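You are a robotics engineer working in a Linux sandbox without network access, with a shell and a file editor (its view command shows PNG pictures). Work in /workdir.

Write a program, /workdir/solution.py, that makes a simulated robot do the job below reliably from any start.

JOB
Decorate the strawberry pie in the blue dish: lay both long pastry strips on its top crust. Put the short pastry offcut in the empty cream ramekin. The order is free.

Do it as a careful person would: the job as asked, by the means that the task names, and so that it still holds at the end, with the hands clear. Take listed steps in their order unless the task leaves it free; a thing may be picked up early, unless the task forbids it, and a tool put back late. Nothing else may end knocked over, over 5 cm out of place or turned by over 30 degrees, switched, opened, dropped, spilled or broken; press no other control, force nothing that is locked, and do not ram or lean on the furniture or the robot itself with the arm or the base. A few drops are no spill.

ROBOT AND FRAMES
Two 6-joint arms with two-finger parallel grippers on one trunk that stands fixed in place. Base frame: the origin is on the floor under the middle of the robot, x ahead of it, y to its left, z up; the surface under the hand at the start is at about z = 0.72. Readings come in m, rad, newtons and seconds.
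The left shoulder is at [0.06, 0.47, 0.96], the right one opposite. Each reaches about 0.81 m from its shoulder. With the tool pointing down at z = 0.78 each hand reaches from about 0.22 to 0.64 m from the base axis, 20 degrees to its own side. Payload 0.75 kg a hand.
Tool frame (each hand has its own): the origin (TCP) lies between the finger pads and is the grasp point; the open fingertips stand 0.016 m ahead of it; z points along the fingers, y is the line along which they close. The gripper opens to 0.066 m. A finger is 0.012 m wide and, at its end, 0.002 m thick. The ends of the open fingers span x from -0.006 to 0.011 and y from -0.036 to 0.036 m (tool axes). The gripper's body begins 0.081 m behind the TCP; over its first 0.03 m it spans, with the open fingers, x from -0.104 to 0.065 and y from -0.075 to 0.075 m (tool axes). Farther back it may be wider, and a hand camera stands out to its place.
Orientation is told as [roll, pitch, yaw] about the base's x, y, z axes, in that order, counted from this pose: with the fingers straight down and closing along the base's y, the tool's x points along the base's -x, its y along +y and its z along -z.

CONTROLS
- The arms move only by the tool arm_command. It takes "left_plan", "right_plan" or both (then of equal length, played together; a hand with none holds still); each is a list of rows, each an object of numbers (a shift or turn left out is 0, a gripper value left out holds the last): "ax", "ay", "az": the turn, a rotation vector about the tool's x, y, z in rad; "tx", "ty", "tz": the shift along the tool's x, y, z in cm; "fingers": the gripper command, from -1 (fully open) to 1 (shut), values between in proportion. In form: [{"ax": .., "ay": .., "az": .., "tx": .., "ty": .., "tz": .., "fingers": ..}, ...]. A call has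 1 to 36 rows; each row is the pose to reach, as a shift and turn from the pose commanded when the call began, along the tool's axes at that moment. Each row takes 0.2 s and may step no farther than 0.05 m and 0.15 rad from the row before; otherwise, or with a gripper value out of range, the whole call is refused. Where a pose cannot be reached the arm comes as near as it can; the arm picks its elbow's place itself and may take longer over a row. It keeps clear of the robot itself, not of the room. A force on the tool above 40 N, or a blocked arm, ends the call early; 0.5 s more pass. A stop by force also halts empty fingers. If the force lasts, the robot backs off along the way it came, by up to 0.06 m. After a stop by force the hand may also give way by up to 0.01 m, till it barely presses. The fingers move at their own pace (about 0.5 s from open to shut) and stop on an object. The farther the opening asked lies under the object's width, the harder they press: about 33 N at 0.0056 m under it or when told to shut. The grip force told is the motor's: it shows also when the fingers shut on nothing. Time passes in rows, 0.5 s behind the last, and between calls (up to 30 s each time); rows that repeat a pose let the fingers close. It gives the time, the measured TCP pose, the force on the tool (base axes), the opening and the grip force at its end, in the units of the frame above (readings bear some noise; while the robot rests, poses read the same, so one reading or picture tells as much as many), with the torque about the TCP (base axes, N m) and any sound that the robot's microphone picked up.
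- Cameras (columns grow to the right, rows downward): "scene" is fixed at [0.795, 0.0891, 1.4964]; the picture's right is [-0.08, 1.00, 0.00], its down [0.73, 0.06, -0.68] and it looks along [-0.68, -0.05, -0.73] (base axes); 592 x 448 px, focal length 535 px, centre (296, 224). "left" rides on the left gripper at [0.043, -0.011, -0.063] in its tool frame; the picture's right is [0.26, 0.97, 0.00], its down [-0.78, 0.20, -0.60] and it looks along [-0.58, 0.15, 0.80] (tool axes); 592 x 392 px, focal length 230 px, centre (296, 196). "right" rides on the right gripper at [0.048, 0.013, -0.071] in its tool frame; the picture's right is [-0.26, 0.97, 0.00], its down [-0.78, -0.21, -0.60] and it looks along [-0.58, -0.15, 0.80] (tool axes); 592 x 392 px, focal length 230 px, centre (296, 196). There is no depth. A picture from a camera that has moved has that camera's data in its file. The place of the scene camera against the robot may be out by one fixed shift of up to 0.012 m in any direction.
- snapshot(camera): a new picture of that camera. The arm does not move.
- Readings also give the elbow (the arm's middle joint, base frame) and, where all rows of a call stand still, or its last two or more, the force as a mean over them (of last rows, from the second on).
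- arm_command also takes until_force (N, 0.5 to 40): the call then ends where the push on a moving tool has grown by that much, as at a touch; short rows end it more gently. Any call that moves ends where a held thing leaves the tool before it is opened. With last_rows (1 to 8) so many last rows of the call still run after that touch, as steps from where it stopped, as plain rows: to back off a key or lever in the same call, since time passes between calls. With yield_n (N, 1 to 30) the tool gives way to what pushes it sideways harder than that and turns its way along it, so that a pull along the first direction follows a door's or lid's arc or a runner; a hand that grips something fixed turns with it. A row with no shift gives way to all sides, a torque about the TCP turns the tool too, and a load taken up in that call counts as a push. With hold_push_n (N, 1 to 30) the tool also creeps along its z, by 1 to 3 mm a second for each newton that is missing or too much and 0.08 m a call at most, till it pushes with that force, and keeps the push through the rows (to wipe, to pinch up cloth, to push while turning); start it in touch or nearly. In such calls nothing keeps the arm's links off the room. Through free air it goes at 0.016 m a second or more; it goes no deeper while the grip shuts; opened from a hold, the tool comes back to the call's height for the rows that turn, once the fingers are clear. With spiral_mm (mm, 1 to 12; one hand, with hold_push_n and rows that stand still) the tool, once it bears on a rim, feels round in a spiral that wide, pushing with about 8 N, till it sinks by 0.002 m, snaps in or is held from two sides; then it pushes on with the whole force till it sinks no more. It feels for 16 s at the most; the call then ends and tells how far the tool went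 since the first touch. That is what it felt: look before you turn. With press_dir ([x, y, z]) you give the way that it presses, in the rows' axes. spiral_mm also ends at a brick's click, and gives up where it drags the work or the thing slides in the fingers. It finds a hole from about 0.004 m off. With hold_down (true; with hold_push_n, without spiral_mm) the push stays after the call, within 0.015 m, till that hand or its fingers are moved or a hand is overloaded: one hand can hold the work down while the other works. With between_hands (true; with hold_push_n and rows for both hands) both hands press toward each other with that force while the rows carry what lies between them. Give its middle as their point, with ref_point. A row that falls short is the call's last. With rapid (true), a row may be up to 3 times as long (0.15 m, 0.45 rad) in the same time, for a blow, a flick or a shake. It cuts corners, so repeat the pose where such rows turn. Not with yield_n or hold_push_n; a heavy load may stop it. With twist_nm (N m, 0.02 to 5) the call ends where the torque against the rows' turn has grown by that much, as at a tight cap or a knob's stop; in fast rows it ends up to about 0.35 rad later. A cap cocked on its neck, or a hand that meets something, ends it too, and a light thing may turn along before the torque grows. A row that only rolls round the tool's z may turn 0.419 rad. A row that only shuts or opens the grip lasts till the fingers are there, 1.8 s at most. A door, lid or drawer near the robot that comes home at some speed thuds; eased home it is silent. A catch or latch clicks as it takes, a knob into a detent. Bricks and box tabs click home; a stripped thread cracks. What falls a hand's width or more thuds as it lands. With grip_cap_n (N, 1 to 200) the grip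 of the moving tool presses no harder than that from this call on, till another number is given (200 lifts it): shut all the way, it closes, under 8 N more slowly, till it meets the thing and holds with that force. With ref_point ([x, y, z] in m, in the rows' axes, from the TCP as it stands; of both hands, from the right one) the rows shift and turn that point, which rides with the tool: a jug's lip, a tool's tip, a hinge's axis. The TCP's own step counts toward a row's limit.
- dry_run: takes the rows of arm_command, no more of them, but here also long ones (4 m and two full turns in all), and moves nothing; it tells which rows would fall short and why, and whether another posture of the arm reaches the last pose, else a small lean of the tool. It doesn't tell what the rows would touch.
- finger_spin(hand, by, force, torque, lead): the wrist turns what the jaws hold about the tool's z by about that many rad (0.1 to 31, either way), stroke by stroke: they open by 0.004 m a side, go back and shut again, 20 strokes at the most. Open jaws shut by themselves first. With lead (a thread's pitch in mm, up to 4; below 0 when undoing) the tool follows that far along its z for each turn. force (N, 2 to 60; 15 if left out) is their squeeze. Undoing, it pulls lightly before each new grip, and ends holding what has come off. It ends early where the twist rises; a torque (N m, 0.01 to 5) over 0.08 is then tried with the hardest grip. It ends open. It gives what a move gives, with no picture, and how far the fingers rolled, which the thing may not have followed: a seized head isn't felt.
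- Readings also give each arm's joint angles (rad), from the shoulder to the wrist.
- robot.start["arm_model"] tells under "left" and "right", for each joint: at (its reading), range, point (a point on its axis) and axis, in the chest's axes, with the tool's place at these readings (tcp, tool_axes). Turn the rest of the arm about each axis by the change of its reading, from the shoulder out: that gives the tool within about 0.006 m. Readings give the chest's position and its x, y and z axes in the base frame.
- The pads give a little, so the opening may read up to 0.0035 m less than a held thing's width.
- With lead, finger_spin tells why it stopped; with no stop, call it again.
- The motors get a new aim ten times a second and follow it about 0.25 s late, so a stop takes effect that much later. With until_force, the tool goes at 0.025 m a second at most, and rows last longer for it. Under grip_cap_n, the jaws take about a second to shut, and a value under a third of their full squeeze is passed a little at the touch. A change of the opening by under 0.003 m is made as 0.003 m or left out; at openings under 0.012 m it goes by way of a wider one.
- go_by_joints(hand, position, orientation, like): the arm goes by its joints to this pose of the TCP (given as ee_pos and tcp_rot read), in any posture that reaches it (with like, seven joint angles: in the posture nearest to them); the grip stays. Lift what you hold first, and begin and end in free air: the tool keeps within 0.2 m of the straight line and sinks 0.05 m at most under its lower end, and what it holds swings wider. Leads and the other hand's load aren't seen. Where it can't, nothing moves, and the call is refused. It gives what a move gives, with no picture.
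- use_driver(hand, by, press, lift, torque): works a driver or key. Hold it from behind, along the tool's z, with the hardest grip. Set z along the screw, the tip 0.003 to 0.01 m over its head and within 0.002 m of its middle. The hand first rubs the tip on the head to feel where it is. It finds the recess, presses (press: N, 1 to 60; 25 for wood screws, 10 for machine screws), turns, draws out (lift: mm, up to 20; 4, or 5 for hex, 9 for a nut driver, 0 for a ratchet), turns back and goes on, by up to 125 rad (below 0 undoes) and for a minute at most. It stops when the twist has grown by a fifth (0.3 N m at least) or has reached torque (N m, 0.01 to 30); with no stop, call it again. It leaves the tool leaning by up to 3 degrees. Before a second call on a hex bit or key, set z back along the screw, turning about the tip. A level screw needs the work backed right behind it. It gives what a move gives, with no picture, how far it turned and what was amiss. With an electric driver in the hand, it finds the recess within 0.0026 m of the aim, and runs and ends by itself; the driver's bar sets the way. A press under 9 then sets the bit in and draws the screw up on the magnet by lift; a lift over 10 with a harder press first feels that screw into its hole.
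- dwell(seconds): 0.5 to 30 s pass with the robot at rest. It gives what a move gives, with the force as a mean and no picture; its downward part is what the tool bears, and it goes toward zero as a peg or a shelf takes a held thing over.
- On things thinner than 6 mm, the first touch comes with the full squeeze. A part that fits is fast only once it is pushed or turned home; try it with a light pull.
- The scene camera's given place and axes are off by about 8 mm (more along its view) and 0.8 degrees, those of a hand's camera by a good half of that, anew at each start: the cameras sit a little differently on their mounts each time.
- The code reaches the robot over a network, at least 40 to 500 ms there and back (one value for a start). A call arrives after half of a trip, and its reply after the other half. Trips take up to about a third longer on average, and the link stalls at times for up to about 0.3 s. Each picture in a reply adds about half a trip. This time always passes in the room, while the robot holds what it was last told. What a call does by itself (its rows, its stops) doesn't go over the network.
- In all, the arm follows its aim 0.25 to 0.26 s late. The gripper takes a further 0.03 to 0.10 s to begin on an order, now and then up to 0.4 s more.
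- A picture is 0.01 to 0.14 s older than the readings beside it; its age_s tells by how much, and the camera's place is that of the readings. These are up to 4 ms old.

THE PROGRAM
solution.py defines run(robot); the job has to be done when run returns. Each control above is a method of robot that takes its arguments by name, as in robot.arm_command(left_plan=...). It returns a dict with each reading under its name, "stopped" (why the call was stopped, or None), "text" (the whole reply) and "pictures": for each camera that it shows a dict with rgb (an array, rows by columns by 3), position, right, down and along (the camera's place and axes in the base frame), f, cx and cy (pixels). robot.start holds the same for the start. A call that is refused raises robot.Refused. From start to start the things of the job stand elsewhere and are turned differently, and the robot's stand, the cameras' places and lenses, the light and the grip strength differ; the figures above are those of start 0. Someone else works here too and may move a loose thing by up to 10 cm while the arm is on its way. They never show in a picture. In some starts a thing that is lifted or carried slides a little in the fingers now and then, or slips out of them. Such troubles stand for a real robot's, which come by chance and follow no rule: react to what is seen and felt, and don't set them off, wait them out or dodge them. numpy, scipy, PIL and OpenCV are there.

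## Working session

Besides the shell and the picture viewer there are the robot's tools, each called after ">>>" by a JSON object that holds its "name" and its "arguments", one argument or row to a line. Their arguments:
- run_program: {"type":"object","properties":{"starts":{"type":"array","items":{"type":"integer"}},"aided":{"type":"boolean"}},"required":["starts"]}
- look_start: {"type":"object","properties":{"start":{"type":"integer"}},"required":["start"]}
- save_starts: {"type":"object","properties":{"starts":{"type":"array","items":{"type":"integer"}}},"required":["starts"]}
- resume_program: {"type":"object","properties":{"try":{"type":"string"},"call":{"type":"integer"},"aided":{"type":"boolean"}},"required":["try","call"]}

Start 0 reads:
time: 0.0
left_ee_pos: [0.3603, 0.2131, 1.0131]
left_tcp_rot: [0.005, 0.007, 0.0]
left_wrist_force: [0.1, 0.4, -0.1]
left_ft_torque: [0.02, 0.0, 0.0]
left_gripper_width: 0.0659
left_grasp_force: 0.0
left_joint angles: [0.709, 0.134, 0.0, 1.559, 0.0, 1.459, 0.707]
left_elbow: [0.135, 0.4049, 1.2489]
right_ee_pos: [0.2743, -0.0944, 1.0751]
right_tcp_rot: [-0.012, 0.007, -0.002]
right_wrist_force: [0.4, -1.1, -0.5]
right_ft_torque: [0.02, -0.02, 0.0]
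right_gripper_width: 0.0659
right_grasp_force: 0.1
right_joint angles: [1.052, 0.272, 0.0, 1.157, 0.002, 1.726, 1.052]
right_elbow: [0.1278, -0.3501, 1.233]
chest position: [-0.0, -0.0001, 0.96]
chest axes: [[1.0, -0.0002, 0.0], [0.0002, 1.0, 0.0], [0.0, 0.0, 1.0]]
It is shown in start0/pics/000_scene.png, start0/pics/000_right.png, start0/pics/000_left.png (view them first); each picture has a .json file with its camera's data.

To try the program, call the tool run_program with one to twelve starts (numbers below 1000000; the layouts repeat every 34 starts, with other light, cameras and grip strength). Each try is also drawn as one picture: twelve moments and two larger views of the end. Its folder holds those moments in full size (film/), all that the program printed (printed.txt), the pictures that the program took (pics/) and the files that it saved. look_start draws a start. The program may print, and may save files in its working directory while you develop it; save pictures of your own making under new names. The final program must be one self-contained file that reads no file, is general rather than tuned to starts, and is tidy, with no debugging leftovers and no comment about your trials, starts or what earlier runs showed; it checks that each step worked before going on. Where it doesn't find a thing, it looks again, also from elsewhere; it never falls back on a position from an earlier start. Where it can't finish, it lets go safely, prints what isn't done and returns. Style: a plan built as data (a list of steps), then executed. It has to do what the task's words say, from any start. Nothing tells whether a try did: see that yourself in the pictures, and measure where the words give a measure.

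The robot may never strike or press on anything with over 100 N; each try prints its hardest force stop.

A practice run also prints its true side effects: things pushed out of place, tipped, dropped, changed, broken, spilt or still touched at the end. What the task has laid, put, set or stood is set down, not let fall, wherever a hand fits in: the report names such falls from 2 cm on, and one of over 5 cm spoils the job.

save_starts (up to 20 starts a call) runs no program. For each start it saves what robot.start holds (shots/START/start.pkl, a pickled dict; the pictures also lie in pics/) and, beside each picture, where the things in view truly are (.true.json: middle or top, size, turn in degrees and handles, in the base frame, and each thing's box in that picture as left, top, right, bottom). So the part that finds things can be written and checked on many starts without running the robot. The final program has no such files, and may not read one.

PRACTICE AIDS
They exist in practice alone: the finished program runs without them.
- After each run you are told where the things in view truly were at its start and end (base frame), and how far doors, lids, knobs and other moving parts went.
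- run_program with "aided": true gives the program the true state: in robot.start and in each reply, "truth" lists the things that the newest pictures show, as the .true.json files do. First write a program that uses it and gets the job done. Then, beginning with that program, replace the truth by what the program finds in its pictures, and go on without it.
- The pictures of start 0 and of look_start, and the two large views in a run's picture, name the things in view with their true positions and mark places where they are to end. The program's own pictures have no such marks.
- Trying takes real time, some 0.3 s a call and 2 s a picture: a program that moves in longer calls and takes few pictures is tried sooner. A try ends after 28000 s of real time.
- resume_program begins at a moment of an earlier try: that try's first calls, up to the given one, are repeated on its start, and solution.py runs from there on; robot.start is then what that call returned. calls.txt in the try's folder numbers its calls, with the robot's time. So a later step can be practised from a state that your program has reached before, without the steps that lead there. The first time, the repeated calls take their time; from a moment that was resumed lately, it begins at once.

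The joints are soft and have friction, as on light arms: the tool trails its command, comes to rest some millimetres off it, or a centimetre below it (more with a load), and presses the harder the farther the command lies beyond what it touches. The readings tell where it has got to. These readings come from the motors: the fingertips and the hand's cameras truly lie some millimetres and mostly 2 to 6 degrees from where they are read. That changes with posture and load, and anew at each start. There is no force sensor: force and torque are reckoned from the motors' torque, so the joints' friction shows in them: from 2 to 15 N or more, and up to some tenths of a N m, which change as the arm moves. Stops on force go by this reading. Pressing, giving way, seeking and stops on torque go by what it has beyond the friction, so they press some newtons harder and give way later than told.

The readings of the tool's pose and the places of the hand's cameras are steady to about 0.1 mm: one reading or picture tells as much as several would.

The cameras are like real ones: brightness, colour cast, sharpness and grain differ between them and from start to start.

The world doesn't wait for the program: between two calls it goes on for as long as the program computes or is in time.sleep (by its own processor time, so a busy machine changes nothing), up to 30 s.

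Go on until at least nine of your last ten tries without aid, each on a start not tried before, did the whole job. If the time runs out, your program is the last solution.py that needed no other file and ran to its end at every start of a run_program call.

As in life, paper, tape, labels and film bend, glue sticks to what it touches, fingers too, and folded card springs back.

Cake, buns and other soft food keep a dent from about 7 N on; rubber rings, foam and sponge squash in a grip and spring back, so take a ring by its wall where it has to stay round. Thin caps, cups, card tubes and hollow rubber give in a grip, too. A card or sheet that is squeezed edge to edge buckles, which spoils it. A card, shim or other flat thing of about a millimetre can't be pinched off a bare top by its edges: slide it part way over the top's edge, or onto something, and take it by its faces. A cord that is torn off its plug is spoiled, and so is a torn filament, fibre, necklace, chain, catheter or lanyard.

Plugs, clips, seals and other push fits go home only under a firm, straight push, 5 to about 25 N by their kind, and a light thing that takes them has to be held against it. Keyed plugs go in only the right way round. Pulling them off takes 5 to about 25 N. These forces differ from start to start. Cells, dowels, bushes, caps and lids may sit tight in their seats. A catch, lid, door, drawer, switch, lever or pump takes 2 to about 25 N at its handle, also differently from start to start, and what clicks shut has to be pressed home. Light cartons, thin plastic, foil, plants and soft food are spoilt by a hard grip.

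```bash
cd /workdir; ls -laR . | head -50; for f in start0/pics/*.json; do echo $f; cat $f; echo; done; nproc; free -g; python3 -V; pip list 2>/dev/null
```

```text
.:
total 16
drwxr-xr-x  4 agent agent 4096 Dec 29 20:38 .
drwxr-xr-x 22 root  root  4096 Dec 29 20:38 ..
drwxr-xr-x  2 agent agent 4096 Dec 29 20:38 pics
drwxr-xr-x  3 agent agent 4096 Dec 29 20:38 start0

./pics:
total 8
drwxr-xr-x 2 agent agent 4096 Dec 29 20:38 .
drwxr-xr-x 4 agent agent 4096 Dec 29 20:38 ..

./start0:
total 12
drwxr-xr-x 3 agent agent 4096 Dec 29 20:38 .
drwxr-xr-x 4 agent agent 4096 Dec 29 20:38 ..
drwxr-xr-x 2 agent agent 4096 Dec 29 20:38 pics

./start0/pics:
total 1000
drwxr-xr-x 2 agent agent   4096 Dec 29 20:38 .
drwxr-xr-x 3 agent agent   4096 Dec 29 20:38 ..
-rw-r--r-- 1 agent agent    194 Jan  1  1970 000_left.json
-rw-r--r-- 1 agent agent 314151 Jan  1  1970 000_left.png
-rw-r--r-- 1 agent agent    199 Jan  1  1970 000_right.json
-rw-r--r-- 1 agent agent 347791 Jan  1  1970 000_right.png
-rw-r--r-- 1 agent agent    196 Jan  1  1970 000_scene.json
-rw-r--r-- 1 agent agent 337432 Jan  1  1970 000_scene.png
start0/pics/000_left.json
{"position": [0.3182, 0.2016, 1.0766], "right": [-0.2547, 0.967, 0.006], "down": [0.78, 0.2018, 0.5923], "along": [0.5716, 0.1555, -0.8057], "f": 229.5, "cx": 296.0, "cy": 196.0, "age_s": 0.043}
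start0/pics/000_right.json
{"position": [0.226, -0.0808, 1.1467], "right": [0.2575, 0.9662, -0.0143], "down": [0.7797, -0.1991, 0.5936], "along": [0.5707, -0.164, -0.8047], "f": 229.5, "cx": 296.0, "cy": 196.0, "age_s": 0.016}
start0/pics/000_scene.json
{"position": [0.795, 0.0891, 1.4964], "right": [-0.0769, 0.997, 0.0], "down": [0.7317, 0.0565, -0.6793], "along": [-0.6773, -0.0523, -0.7338], "f": 535.3, "cx": 296.0, "cy": 224.0, "age_s": 0.055}
2
               total        used        free      shared  buff/cache   available
Mem:               3           0           3           0           0           3
Swap:              0           0           0
Python 3.13.15
```

View /workdir/start0/pics/000_scene.png

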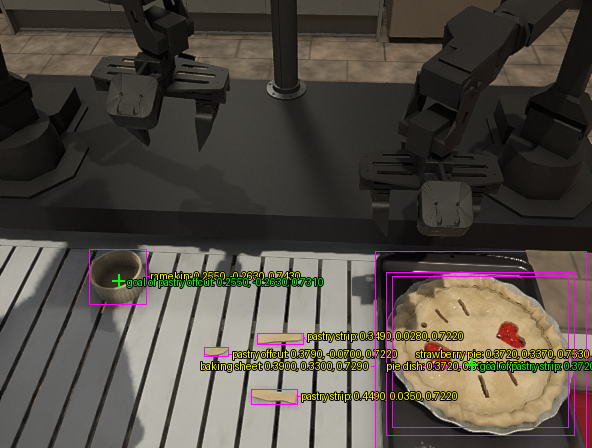

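View /workdir/start0/pics/000_right.png

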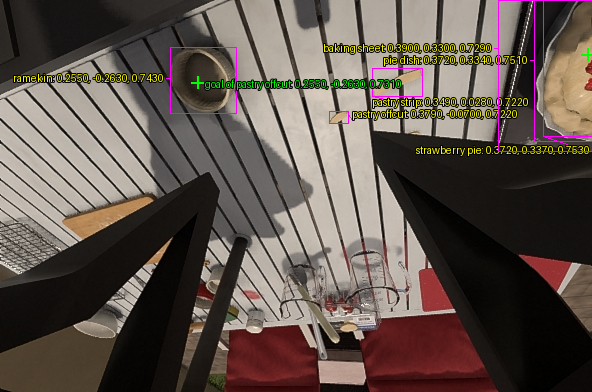

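View /workdir/start0/pics/000_left.png

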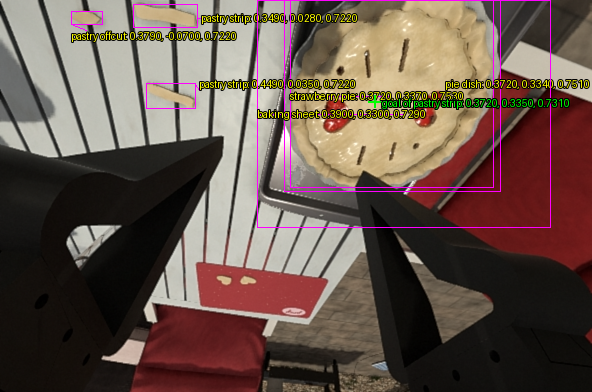

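>>> {"name": "save_starts", "arguments": {
  "starts": [0,1,2,3,4,5,6,7,8,9,10,11,12,13,14,15,16,17,18,19]
}}

```text
shots/0: start.pkl, pics/000_scene.true.json, pics/000_right.true.json, pics/000_left.true.json
shots/1: start.pkl, pics/000_scene.true.json, pics/000_right.true.json, pics/000_left.true.json
shots/2: start.pkl, pics/000_scene.true.json, pics/000_right.true.json, pics/000_left.true.json
shots/3: start.pkl, pics/000_scene.true.json, pics/000_right.true.json, pics/000_left.true.json
shots/4: start.pkl, pics/000_scene.true.json, pics/000_right.true.json, pics/000_left.true.json
shots/5: start.pkl, pics/000_scene.true.json, pics/000_right.true.json, pics/000_left.true.json
shots/6: start.pkl, pics/000_scene.true.json, pics/000_right.true.json, pics/000_left.true.json
shots/7: start.pkl, pics/000_scene.true.json, pics/000_right.true.json, pics/000_left.true.json
shots/8: start.pkl, pics/000_scene.true.json, pics/000_right.true.json, pics/000_left.true.json
shots/9: start.pkl, pics/000_scene.true.json, pics/000_right.true.json, pics/000_left.true.json
shots/10: start.pkl, pics/000_scene.true.json, pics/000_right.true.json, pics/000_left.true.json
shots/11: start.pkl, pics/000_scene.true.json, pics/000_right.true.json, pics/000_left.true.json
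shots/12: start.pkl, pics/000_scene.true.json, pics/000_right.true.json, pics/000_left.true.json
shots/13: start.pkl, pics/000_scene.true.json, pics/000_right.true.json, pics/000_left.true.json
shots/14: start.pkl, pics/000_scene.true.json, pics/000_right.true.json, pics/000_left.true.json
shots/15: start.pkl, pics/000_scene.true.json, pics/000_right.true.json, pics/000_left.true.json
shots/16: start.pkl, pics/000_scene.true.json, pics/000_right.true.json, pics/000_left.true.json
shots/17: start.pkl, pics/000_scene.true.json, pics/000_right.true.json, pics/000_left.true.json
shots/18: start.pkl, pics/000_scene.true.json, pics/000_right.true.json, pics/000_left.true.json
shots/19: start.pkl, pics/000_scene.true.json, pics/000_right.true.json, pics/000_left.true.json
```

```bash
cd /workdir; python3 -c "
import numpy, scipy, cv2, PIL; print(numpy.__version__, scipy.__version__, cv2.__version__, PIL.__version__)"; ls -R shots | head -40
```

```text
2.3.5 1.16.1 4.12.0 12.3.0
shots:
0
1
10
11
12
13
14
15
16
17
18
19
2
3
4
5
6
7
8
9

shots/0:
pics
start.pkl

shots/0/pics:
000_left.json
000_left.png
000_left.true.json
000_right.json
000_right.png
000_right.true.json
000_scene.json
000_scene.png
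000_scene.true.json

shots/1:
pics
start.pkl
```

```bash
cd /workdir; cat shots/0/pics/000_scene.true.json; echo; python3 -c "
import pickle
d=pickle.load(open('shots/0/start.pkl','rb'))
for k,v in d.items():
    if k=='pictures':
        for c,p in v.items(): print(c,{a:(b if a!='rgb' else b.shape) for a,b in p.items()})
    else: print(k,':',repr(v))
"
```

```text
{"time_s": 0.0, "things": [{"name": "pastry offcut", "centre": [0.379, -0.07, 0.722], "corners": [[0.384, -0.088, 0.722], [0.378, -0.055, 0.721], [0.374, -0.054, 0.721], [0.384, -0.088, 0.722]], "top_z": 0.724, "box": [204, 347, 228, 356]}, {"name": "ramekin", "centre": [0.255, -0.263, 0.743], "size": [0.09, 0.088, 0.046], "yaw": -52.0, "tilt": 0, "foot_top_z": [0.72, 0.766], "box": [89, 249, 146, 304]}, {"name": "pastry strip", "centre": [0.349, 0.028, 0.722], "corners": [[0.36, -0.004, 0.721], [0.35, 0.066, 0.721], [0.34, 0.066, 0.722], [0.348, -0.006, 0.723]], "top_z": 0.724, "box": [257, 333, 303, 344]}, {"name": "strawberry pie", "centre": [0.372, 0.337, 0.753], "corners": [[0.495, 0.325, 0.771], [0.395, 0.459, 0.779], [0.249, 0.35, 0.772], [0.363, 0.211, 0.772]], "top_z": 0.787, "box": [392, 276, 568, 427]}, {"name": "pastry strip", "centre": [0.449, 0.035, 0.722], "corners": [[0.459, 0.062, 0.723], [0.445, 0.064, 0.722], [0.442, -0.004, 0.721], [0.453, 0.0, 0.721]], "top_z": 0.724, "box": [251, 389, 297, 404]}, {"name": "pie dish", "centre": [0.372, 0.334, 0.751], "size": [0.272, 0.272, 0.054], "yaw": 0.0, "tilt": 0, "foot_top_z": [0.724, 0.778], "box": [386, 272, 574, 435]}, {"name": "baking sheet", "centre": [0.39, 0.33, 0.729], "size": [0.459, 0.27, 0.019], "yaw": 0.0, "tilt": 0, "foot_top_z": [0.72, 0.739], "handles": [[0.172, 0.33, 0.737], [0.609, 0.33, 0.737]], "box": [375, 251, 586, 448]}]}
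stopped : None
text : 'time: 0.0\nleft_ee_pos: [0.3603, 0.2131, 1.0131]\nleft_tcp_rot: [0.005, 0.007, 0.0]\nleft_wrist_force: [0.1, 0.4, -0.1]\nleft_ft_torque: [0.02, 0.0, 0.0]\nleft_gripper_width: 0.0659\nleft_grasp_force: 0.0\nleft_joint angles: [0.709, 0.134, 0.0, 1.559, 0.0, 1.459, 0.707]\nleft_elbow: [0.135, 0.4049, 1.2489]\nright_ee_pos: [0.2743, -0.0944, 1.0751]\nright_tcp_rot: [-0.012, 0.007, -0.002]\nright_wrist_force: [0.4, -1.1, -0.5]\nright_ft_torque: [0.02, -0.02, 0.0]\nright_gripper_width: 0.0659\nright_grasp_force: 0.1\nright_joint angles: [1.052, 0.272, 0.0, 1.157, 0.002, 1.726, 1.052]\nright_elbow: [0.1278, -0.3501, 1.233]\nchest position: [-0.0, -0.0001, 0.96]\nchest axes: [[1.0, -0.0002, 0.0], [0.0002, 1.0, 0.0], [0.0, 0.0, 1.0]]'
time : 0.0
left_ee_pos : [0.3603, 0.2131, 1.0131]
left_tcp_rot : [0.005, 0.007, 0.0]
left_wrist_force : [0.1, 0.4, -0.1]
left_ft_torque : [0.02, 0.0, 0.0]
left_gripper_width : 0.0659
left_grasp_force : 0.0
left_joint angles : [0.709, 0.134, 0.0, 1.559, 0.0, 1.459, 0.707]
left_elbow : [0.135, 0.4049, 1.2489]
right_ee_pos : [0.2743, -0.0944, 1.0751]
right_tcp_rot : [-0.012, 0.007, -0.002]
right_wrist_force : [0.4, -1.1, -0.5]
right_ft_torque : [0.02, -0.02, 0.0]
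right_gripper_width : 0.0659
right_grasp_force : 0.1
right_joint angles : [1.052, 0.272, 0.0, 1.157, 0.002, 1.726, 1.052]
right_elbow : [0.1278, -0.3501, 1.233]
chest position : [-0.0, -0.0001, 0.96]
chest axes : [[1.0, -0.0002, 0.0], [0.0002, 1.0, 0.0], [0.0, 0.0, 1.0]]
scene {'position': array([0.795 , 0.0891, 1.4964]), 'right': array([-0.0769,  0.997 ,  0.    ]), 'down': array([ 0.7317,  0.0565, -0.6793]), 'along': array([-0.6773, -0.0523, -0.7338]), 'f': 535.3, 'cx': 296.0, 'cy': 224.0, 'age_s': 0.055, 'rgb': (448, 592, 3)}
right {'position': array([ 0.226 , -0.0808,  1.1467]), 'right': array([ 0.2575,  0.9662, -0.0143]), 'down': array([ 0.7797, -0.1991,  0.5936]), 'along': array([ 0.5707, -0.164 , -0.8047]), 'f': 229.5, 'cx': 296.0, 'cy': 196.0, 'age_s': 0.016, 'rgb': (392, 592, 3)}
left {'position': array([0.3182, 0.2016, 1.0766]), 'right': array([-0.2547,  0.967 ,  0.006 ]), 'down': array([0.78  , 0.2018, 0.5923]), 'along': array([ 0.5716,  0.1555, -0.8057]), 'f': 229.5, 'cx': 296.0, 'cy': 196.0, 'age_s': 0.043, 'rgb': (392, 592, 3)}
arm_model : {'left': {'at': [0.70773, 0.13422, 0.0, 1.55875, 0.00052, 1.4584, 0.70633], 'range': [[-3.05433, 3.05433], [-1.81514, 1.22173], [0.0, 0.0], [0.03491, 3.10669], [-3.05433, 3.05433], [-1.8326, 2.19911], [-3.05433, 3.05433]], 'point': [[0.06, 0.47, -0.048], [0.06, 0.47, 0.0], [0.06, 0.47, 0.0], [0.1354, 0.4055, 0.2893], [0.2862, 0.2765, 0.2649], [0.3616, 0.2119, 0.2527], [0.3608, 0.2126, 0.148]], 'axis': [[0.0, 0.0, -1.0], [0.6501, 0.7598, 0.0], [0.0, 0.0, 0.0], [0.6501, 0.7598, 0.0], [-0.7542, 0.6453, 0.1219], [0.6501, 0.7599, -0.0006], [0.0079, -0.006, 1.0]], 'slides': [False, False, False, False, False, False, False], 'tcp': [0.3601, 0.2131, 0.053], 'tool_axes': [[-1.0, 0.0005, 0.0071], [0.0005, 1.0, 0.006], [-0.0071, 0.006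, -1.0]]}, 'right': {'at': [1.05191, 0.27279, 0.0, 1.15698, 0.00175, 1.72578, 1.05243], 'range': [[-3.05433, 3.05433], [-1.81514, 1.22173], [0.0, 0.0], [0.03491, 3.10669], [-3.05433, 3.05433], [-1.8326, 2.19911], [-3.05433, 3.05433]], 'point': [[0.06, -0.47, -0.0481], [0.06, -0.47, 0.0], [0.06, -0.47, 0.0], [0.1285, -0.35, 0.2729], [0.2267, -0.1781, 0.301], [0.2758, -0.0921, 0.315], [0.2749, -0.0933, 0.2103]], 'axis': [[0.0, 0.0, 1.0], [-0.8684, 0.4959, 0.0], [0.0, 0.0, 0.0], [-0.8684, 0.4959, 0.0], [0.491, 0.8598, 0.1405], [-0.8685, 0.4957, 0.0017], [-0.0085, -0.0114, -0.9999]], 'slides': [False, False, False, False, False, False, False], 'tcp': [0.2742, -0.0944, 0.1153], 'tool_axes': [[-1.0, 0.0011, 0.0077], [0.001, 0.9999, -0.0114], [-0.0077, -0.0114, -0.9999]]}}
```

>>> {"name": "save_starts", "arguments": {
  "starts": [20,21,22,23,24,25,26,27,28,29,30,31,32,33]
}}

```text
shots/20: start.pkl, pics/000_scene.true.json, pics/000_right.true.json, pics/000_left.true.json
shots/21: start.pkl, pics/000_scene.true.json, pics/000_right.true.json, pics/000_left.true.json
shots/22: start.pkl, pics/000_scene.true.json, pics/000_right.true.json, pics/000_left.true.json
shots/23: start.pkl, pics/000_scene.true.json, pics/000_right.true.json, pics/000_left.true.json
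shots/24: start.pkl, pics/000_scene.true.json, pics/000_right.true.json, pics/000_left.true.json
shots/25: start.pkl, pics/000_scene.true.json, pics/000_right.true.json, pics/000_left.true.json
shots/26: start.pkl, pics/000_scene.true.json, pics/000_right.true.json, pics/000_left.true.json
shots/27: start.pkl, pics/000_scene.true.json, pics/000_right.true.json, pics/000_left.true.json
shots/28: start.pkl, pics/000_scene.true.json, pics/000_right.true.json, pics/000_left.true.json
shots/29: start.pkl, pics/000_scene.true.json, pics/000_right.true.json, pics/000_left.true.json
shots/30: start.pkl, pics/000_scene.true.json, pics/000_right.true.json, pics/000_left.true.json
shots/31: start.pkl, pics/000_scene.true.json, pics/000_right.true.json, pics/000_left.true.json
shots/32: start.pkl, pics/000_scene.true.json, pics/000_right.true.json, pics/000_left.true.json
shots/33: start.pkl, pics/000_scene.true.json, pics/000_right.true.json, pics/000_left.true.json
```

```bash
cd /workdir; mkdir -p dev/view; cat > dev/sheet.py <<'E'
import sys,cv2,numpy as np
def sheet(files,out,cols=3,scale=1.0,labels=None):
    ims=[cv2.imread(f) if isinstance(f,str) else f for f in files]
    h=max(i.shape[0] for i in ims); w=max(i.shape[1] for i in ims)
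    rows=(len(ims)+cols-1)//cols
    S=np.zeros((rows*h,cols*w,3),np.uint8)
    for k,i in enumerate(ims):
        i=i.copy()
        if labels: cv2.putText(i,str(labels[k]),(5,20),0,0.7,(0,255,255),2)
        S[(k//cols)*h:(k//cols)*h+i.shape[0],(k%cols)*w:(k%cols)*w+i.shape[1]]=i
    if scale!=1: S=cv2.resize(S,None,fx=scale,fy=scale,interpolation=cv2.INTER_AREA if scale<1 else cv2.INTER_CUBIC)
    cv2.imwrite(out,S)
E
python3 -c "
import sys; sys.path.insert(0,'dev')
from sheet import *
for j in range(3):
    ss=list(range(j*12,min(34,j*12+12)))
    sheet([f'shots/{s}/pics/000_scene.png' for s in ss],f'dev/view/sc{j}.png',3,1,ss)
import json,pickle
for s in range(34):
    t={}
    for c in ['scene','left','right']:
        for th in json.load(open(f'shots/{s}/pics/000_{c}.true.json'))['things']:
            t[(th['name'],tuple(th['centre']))]=th
    d=pickle.load(open(f'shots/{s}/start.pkl','rb'))
    print(s,' | '.join(f'{k[0][-6:]} {k[1][0]:.3f},{k[1][1]:.3f},{k[1][2]:.3f}' for k in sorted(t)))
"
```

```text
0  sheet 0.390,0.330,0.729 | offcut 0.379,-0.070,0.722 |  strip 0.349,0.028,0.722 |  strip 0.449,0.035,0.722 | e dish 0.372,0.334,0.751 | amekin 0.255,-0.263,0.743 | ry pie 0.372,0.337,0.753
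1  sheet 0.390,0.330,0.729 | offcut 0.379,-0.070,0.722 |  strip 0.349,0.028,0.722 |  strip 0.449,0.035,0.722 | e dish 0.372,0.334,0.751 | amekin 0.327,-0.271,0.743 | ry pie 0.372,0.337,0.753
2  sheet 0.390,0.330,0.729 | offcut 0.379,-0.070,0.722 |  strip 0.349,0.028,0.722 |  strip 0.449,0.035,0.722 | e dish 0.372,0.334,0.751 | amekin 0.354,-0.291,0.743 | ry pie 0.372,0.337,0.753
3  sheet 0.390,0.330,0.729 | offcut 0.379,-0.070,0.722 |  strip 0.349,0.028,0.722 |  strip 0.449,0.035,0.722 | e dish 0.372,0.334,0.751 | amekin 0.280,-0.134,0.743 | ry pie 0.372,0.337,0.753
4  sheet 0.396,0.368,0.729 | offcut 0.671,0.077,0.722 |  strip 0.581,0.125,0.722 |  strip 0.646,0.201,0.722 | e dish 0.380,0.358,0.751 | amekin 0.615,-0.098,0.743 | ry pie 0.378,0.360,0.753
5  sheet 0.390,0.380,0.729 | offcut 0.379,-0.020,0.722 |  strip 0.349,0.078,0.722 |  strip 0.449,0.085,0.722 | e dish 0.372,0.384,0.751 | amekin 0.329,-0.122,0.743 | ry pie 0.372,0.387,0.753
6  sheet 0.396,0.368,0.729 | offcut 0.671,0.077,0.722 |  strip 0.581,0.125,0.722 |  strip 0.646,0.201,0.722 | e dish 0.380,0.358,0.751 | amekin 0.684,-0.159,0.743 | ry pie 0.378,0.360,0.753
7  sheet 0.390,0.330,0.729 | offcut 0.379,-0.070,0.722 |  strip 0.349,0.028,0.722 |  strip 0.449,0.035,0.722 | e dish 0.372,0.334,0.751 | amekin 0.258,-0.240,0.743 | ry pie 0.372,0.337,0.753
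8 offcut 0.289,-0.388,0.722 |  strip 0.337,-0.298,0.722 |  strip 0.413,-0.364,0.722 | e dish 0.570,-0.098,0.751 | amekin 0.242,-0.154,0.743 | ry pie 0.572,-0.096,0.753
9  sheet 0.390,0.330,0.729 | offcut 0.379,-0.070,0.722 |  strip 0.349,0.028,0.722 |  strip 0.449,0.035,0.722 | e dish 0.372,0.334,0.751 | amekin 0.275,-0.206,0.743 | ry pie 0.372,0.337,0.753
10  sheet 0.467,0.297,0.729 | offcut 0.742,0.007,0.722 |  strip 0.651,0.055,0.722 |  strip 0.717,0.130,0.722 | e dish 0.451,0.287,0.751 | amekin 0.723,-0.198,0.743 | ry pie 0.449,0.289,0.753
11  sheet 0.390,0.330,0.729 | offcut 0.379,-0.070,0.722 |  strip 0.349,0.028,0.722 |  strip 0.449,0.035,0.722 | e dish 0.372,0.334,0.751 | amekin 0.256,-0.147,0.743 | ry pie 0.372,0.337,0.753
12  sheet 0.390,0.330,0.729 | offcut 0.379,-0.070,0.722 |  strip 0.349,0.028,0.722 |  strip 0.449,0.035,0.722 | e dish 0.372,0.334,0.751 | amekin 0.381,-0.213,0.743 | ry pie 0.372,0.337,0.753
13  sheet 0.396,0.368,0.729 | offcut 0.671,0.077,0.722 |  strip 0.581,0.126,0.722 |  strip 0.646,0.201,0.722 | e dish 0.380,0.358,0.751 | amekin 0.647,-0.142,0.743 | ry pie 0.378,0.360,0.753
14  sheet 0.390,0.330,0.729 | offcut 0.379,-0.070,0.722 |  strip 0.349,0.028,0.722 |  strip 0.449,0.035,0.722 | e dish 0.372,0.334,0.751 | amekin 0.341,-0.190,0.743 | ry pie 0.372,0.337,0.753
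15  sheet 0.390,0.330,0.729 | offcut 0.379,-0.070,0.722 |  strip 0.349,0.028,0.722 |  strip 0.449,0.035,0.722 | e dish 0.372,0.334,0.751 | amekin 0.351,-0.195,0.743 | ry pie 0.372,0.337,0.753
16  sheet 0.390,0.380,0.729 | offcut 0.379,-0.020,0.722 |  strip 0.349,0.078,0.722 |  strip 0.449,0.085,0.722 | e dish 0.372,0.384,0.751 | amekin 0.237,-0.075,0.743 | ry pie 0.372,0.387,0.753
17  sheet 0.396,0.368,0.729 | offcut 0.671,0.077,0.722 |  strip 0.581,0.125,0.722 |  strip 0.646,0.201,0.722 | e dish 0.380,0.358,0.751 | amekin 0.570,-0.103,0.743 | ry pie 0.378,0.360,0.753
18  sheet 0.396,0.368,0.729 | offcut 0.671,0.077,0.722 |  strip 0.581,0.125,0.722 |  strip 0.646,0.201,0.722 | e dish 0.380,0.358,0.751 | amekin 0.624,-0.102,0.743 | ry pie 0.378,0.360,0.753
19  sheet 0.390,0.330,0.729 | offcut 0.379,-0.070,0.722 |  strip 0.349,0.028,0.722 |  strip 0.449,0.035,0.722 | e dish 0.372,0.334,0.751 | amekin 0.268,-0.244,0.743 | ry pie 0.372,0.337,0.753
20  sheet 0.390,0.330,0.729 | offcut 0.379,-0.070,0.722 |  strip 0.349,0.028,0.722 |  strip 0.449,0.035,0.722 | e dish 0.372,0.334,0.751 | amekin 0.286,-0.161,0.743 | ry pie 0.372,0.337,0.753
21  sheet 0.390,0.330,0.729 | offcut 0.379,-0.070,0.722 |  strip 0.349,0.028,0.722 |  strip 0.449,0.035,0.722 | e dish 0.372,0.334,0.751 | amekin 0.352,-0.236,0.743 | ry pie 0.372,0.337,0.753
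22  sheet 0.390,0.430,0.729 | offcut 0.379,0.030,0.722 |  strip 0.349,0.128,0.722 |  strip 0.449,0.135,0.722 | e dish 0.372,0.434,0.751 | amekin 0.345,-0.177,0.743 | ry pie 0.372,0.437,0.753
23  sheet 0.390,0.330,0.729 | offcut 0.379,-0.070,0.722 |  strip 0.349,0.028,0.722 |  strip 0.449,0.035,0.722 | e dish 0.372,0.334,0.751 | amekin 0.325,-0.147,0.743 | ry pie 0.372,0.337,0.753
24  sheet 0.390,0.330,0.729 | offcut 0.379,-0.070,0.722 |  strip 0.349,0.028,0.722 |  strip 0.449,0.035,0.722 | e dish 0.372,0.334,0.751 | amekin 0.256,-0.161,0.743 | ry pie 0.372,0.337,0.753
25  sheet 0.390,0.430,0.729 | offcut 0.379,0.030,0.722 |  strip 0.349,0.128,0.722 |  strip 0.449,0.135,0.722 | e dish 0.372,0.434,0.751 | amekin 0.341,-0.152,0.743 | ry pie 0.372,0.437,0.753
26  sheet 0.390,0.430,0.729 | offcut 0.379,0.030,0.722 |  strip 0.349,0.128,0.722 |  strip 0.449,0.135,0.722 | e dish 0.372,0.434,0.751 | amekin 0.378,-0.146,0.743 | ry pie 0.372,0.437,0.753
27  sheet 0.390,0.330,0.729 | offcut 0.379,-0.070,0.722 |  strip 0.349,0.028,0.722 |  strip 0.449,0.035,0.722 | e dish 0.372,0.334,0.751 | amekin 0.274,-0.216,0.743 | ry pie 0.372,0.337,0.753
28  sheet 0.390,0.330,0.729 | offcut 0.379,-0.070,0.722 |  strip 0.349,0.028,0.722 |  strip 0.449,0.035,0.722 | e dish 0.372,0.334,0.751 | amekin 0.294,-0.160,0.743 | ry pie 0.372,0.337,0.753
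29  sheet 0.390,0.330,0.729 | offcut 0.379,-0.070,0.722 |  strip 0.349,0.028,0.722 |  strip 0.449,0.035,0.722 | e dish 0.372,0.334,0.751 | amekin 0.293,-0.187,0.743 | ry pie 0.372,0.337,0.753
30  sheet 0.390,0.330,0.729 | offcut 0.379,-0.070,0.722 |  strip 0.349,0.028,0.722 |  strip 0.449,0.035,0.722 | e dish 0.372,0.334,0.751 | amekin 0.242,-0.174,0.743 | ry pie 0.372,0.337,0.753
31  sheet 0.390,0.380,0.729 | offcut 0.379,-0.020,0.722 |  strip 0.349,0.078,0.722 |  strip 0.449,0.085,0.722 | e dish 0.372,0.384,0.751 | amekin 0.313,-0.121,0.743 | ry pie 0.372,0.387,0.753
32  sheet 0.390,0.380,0.729 | offcut 0.379,-0.020,0.722 |  strip 0.349,0.078,0.722 |  strip 0.449,0.085,0.722 | e dish 0.372,0.384,0.751 | amekin 0.263,-0.229,0.743 | ry pie 0.372,0.387,0.753
33  sheet 0.390,0.330,0.729 | offcut 0.379,-0.070,0.722 |  strip 0.349,0.028,0.722 |  strip 0.449,0.035,0.722 | e dish 0.372,0.334,0.751 | amekin 0.393,-0.280,0.743 | ry pie 0.372,0.337,0.753
```

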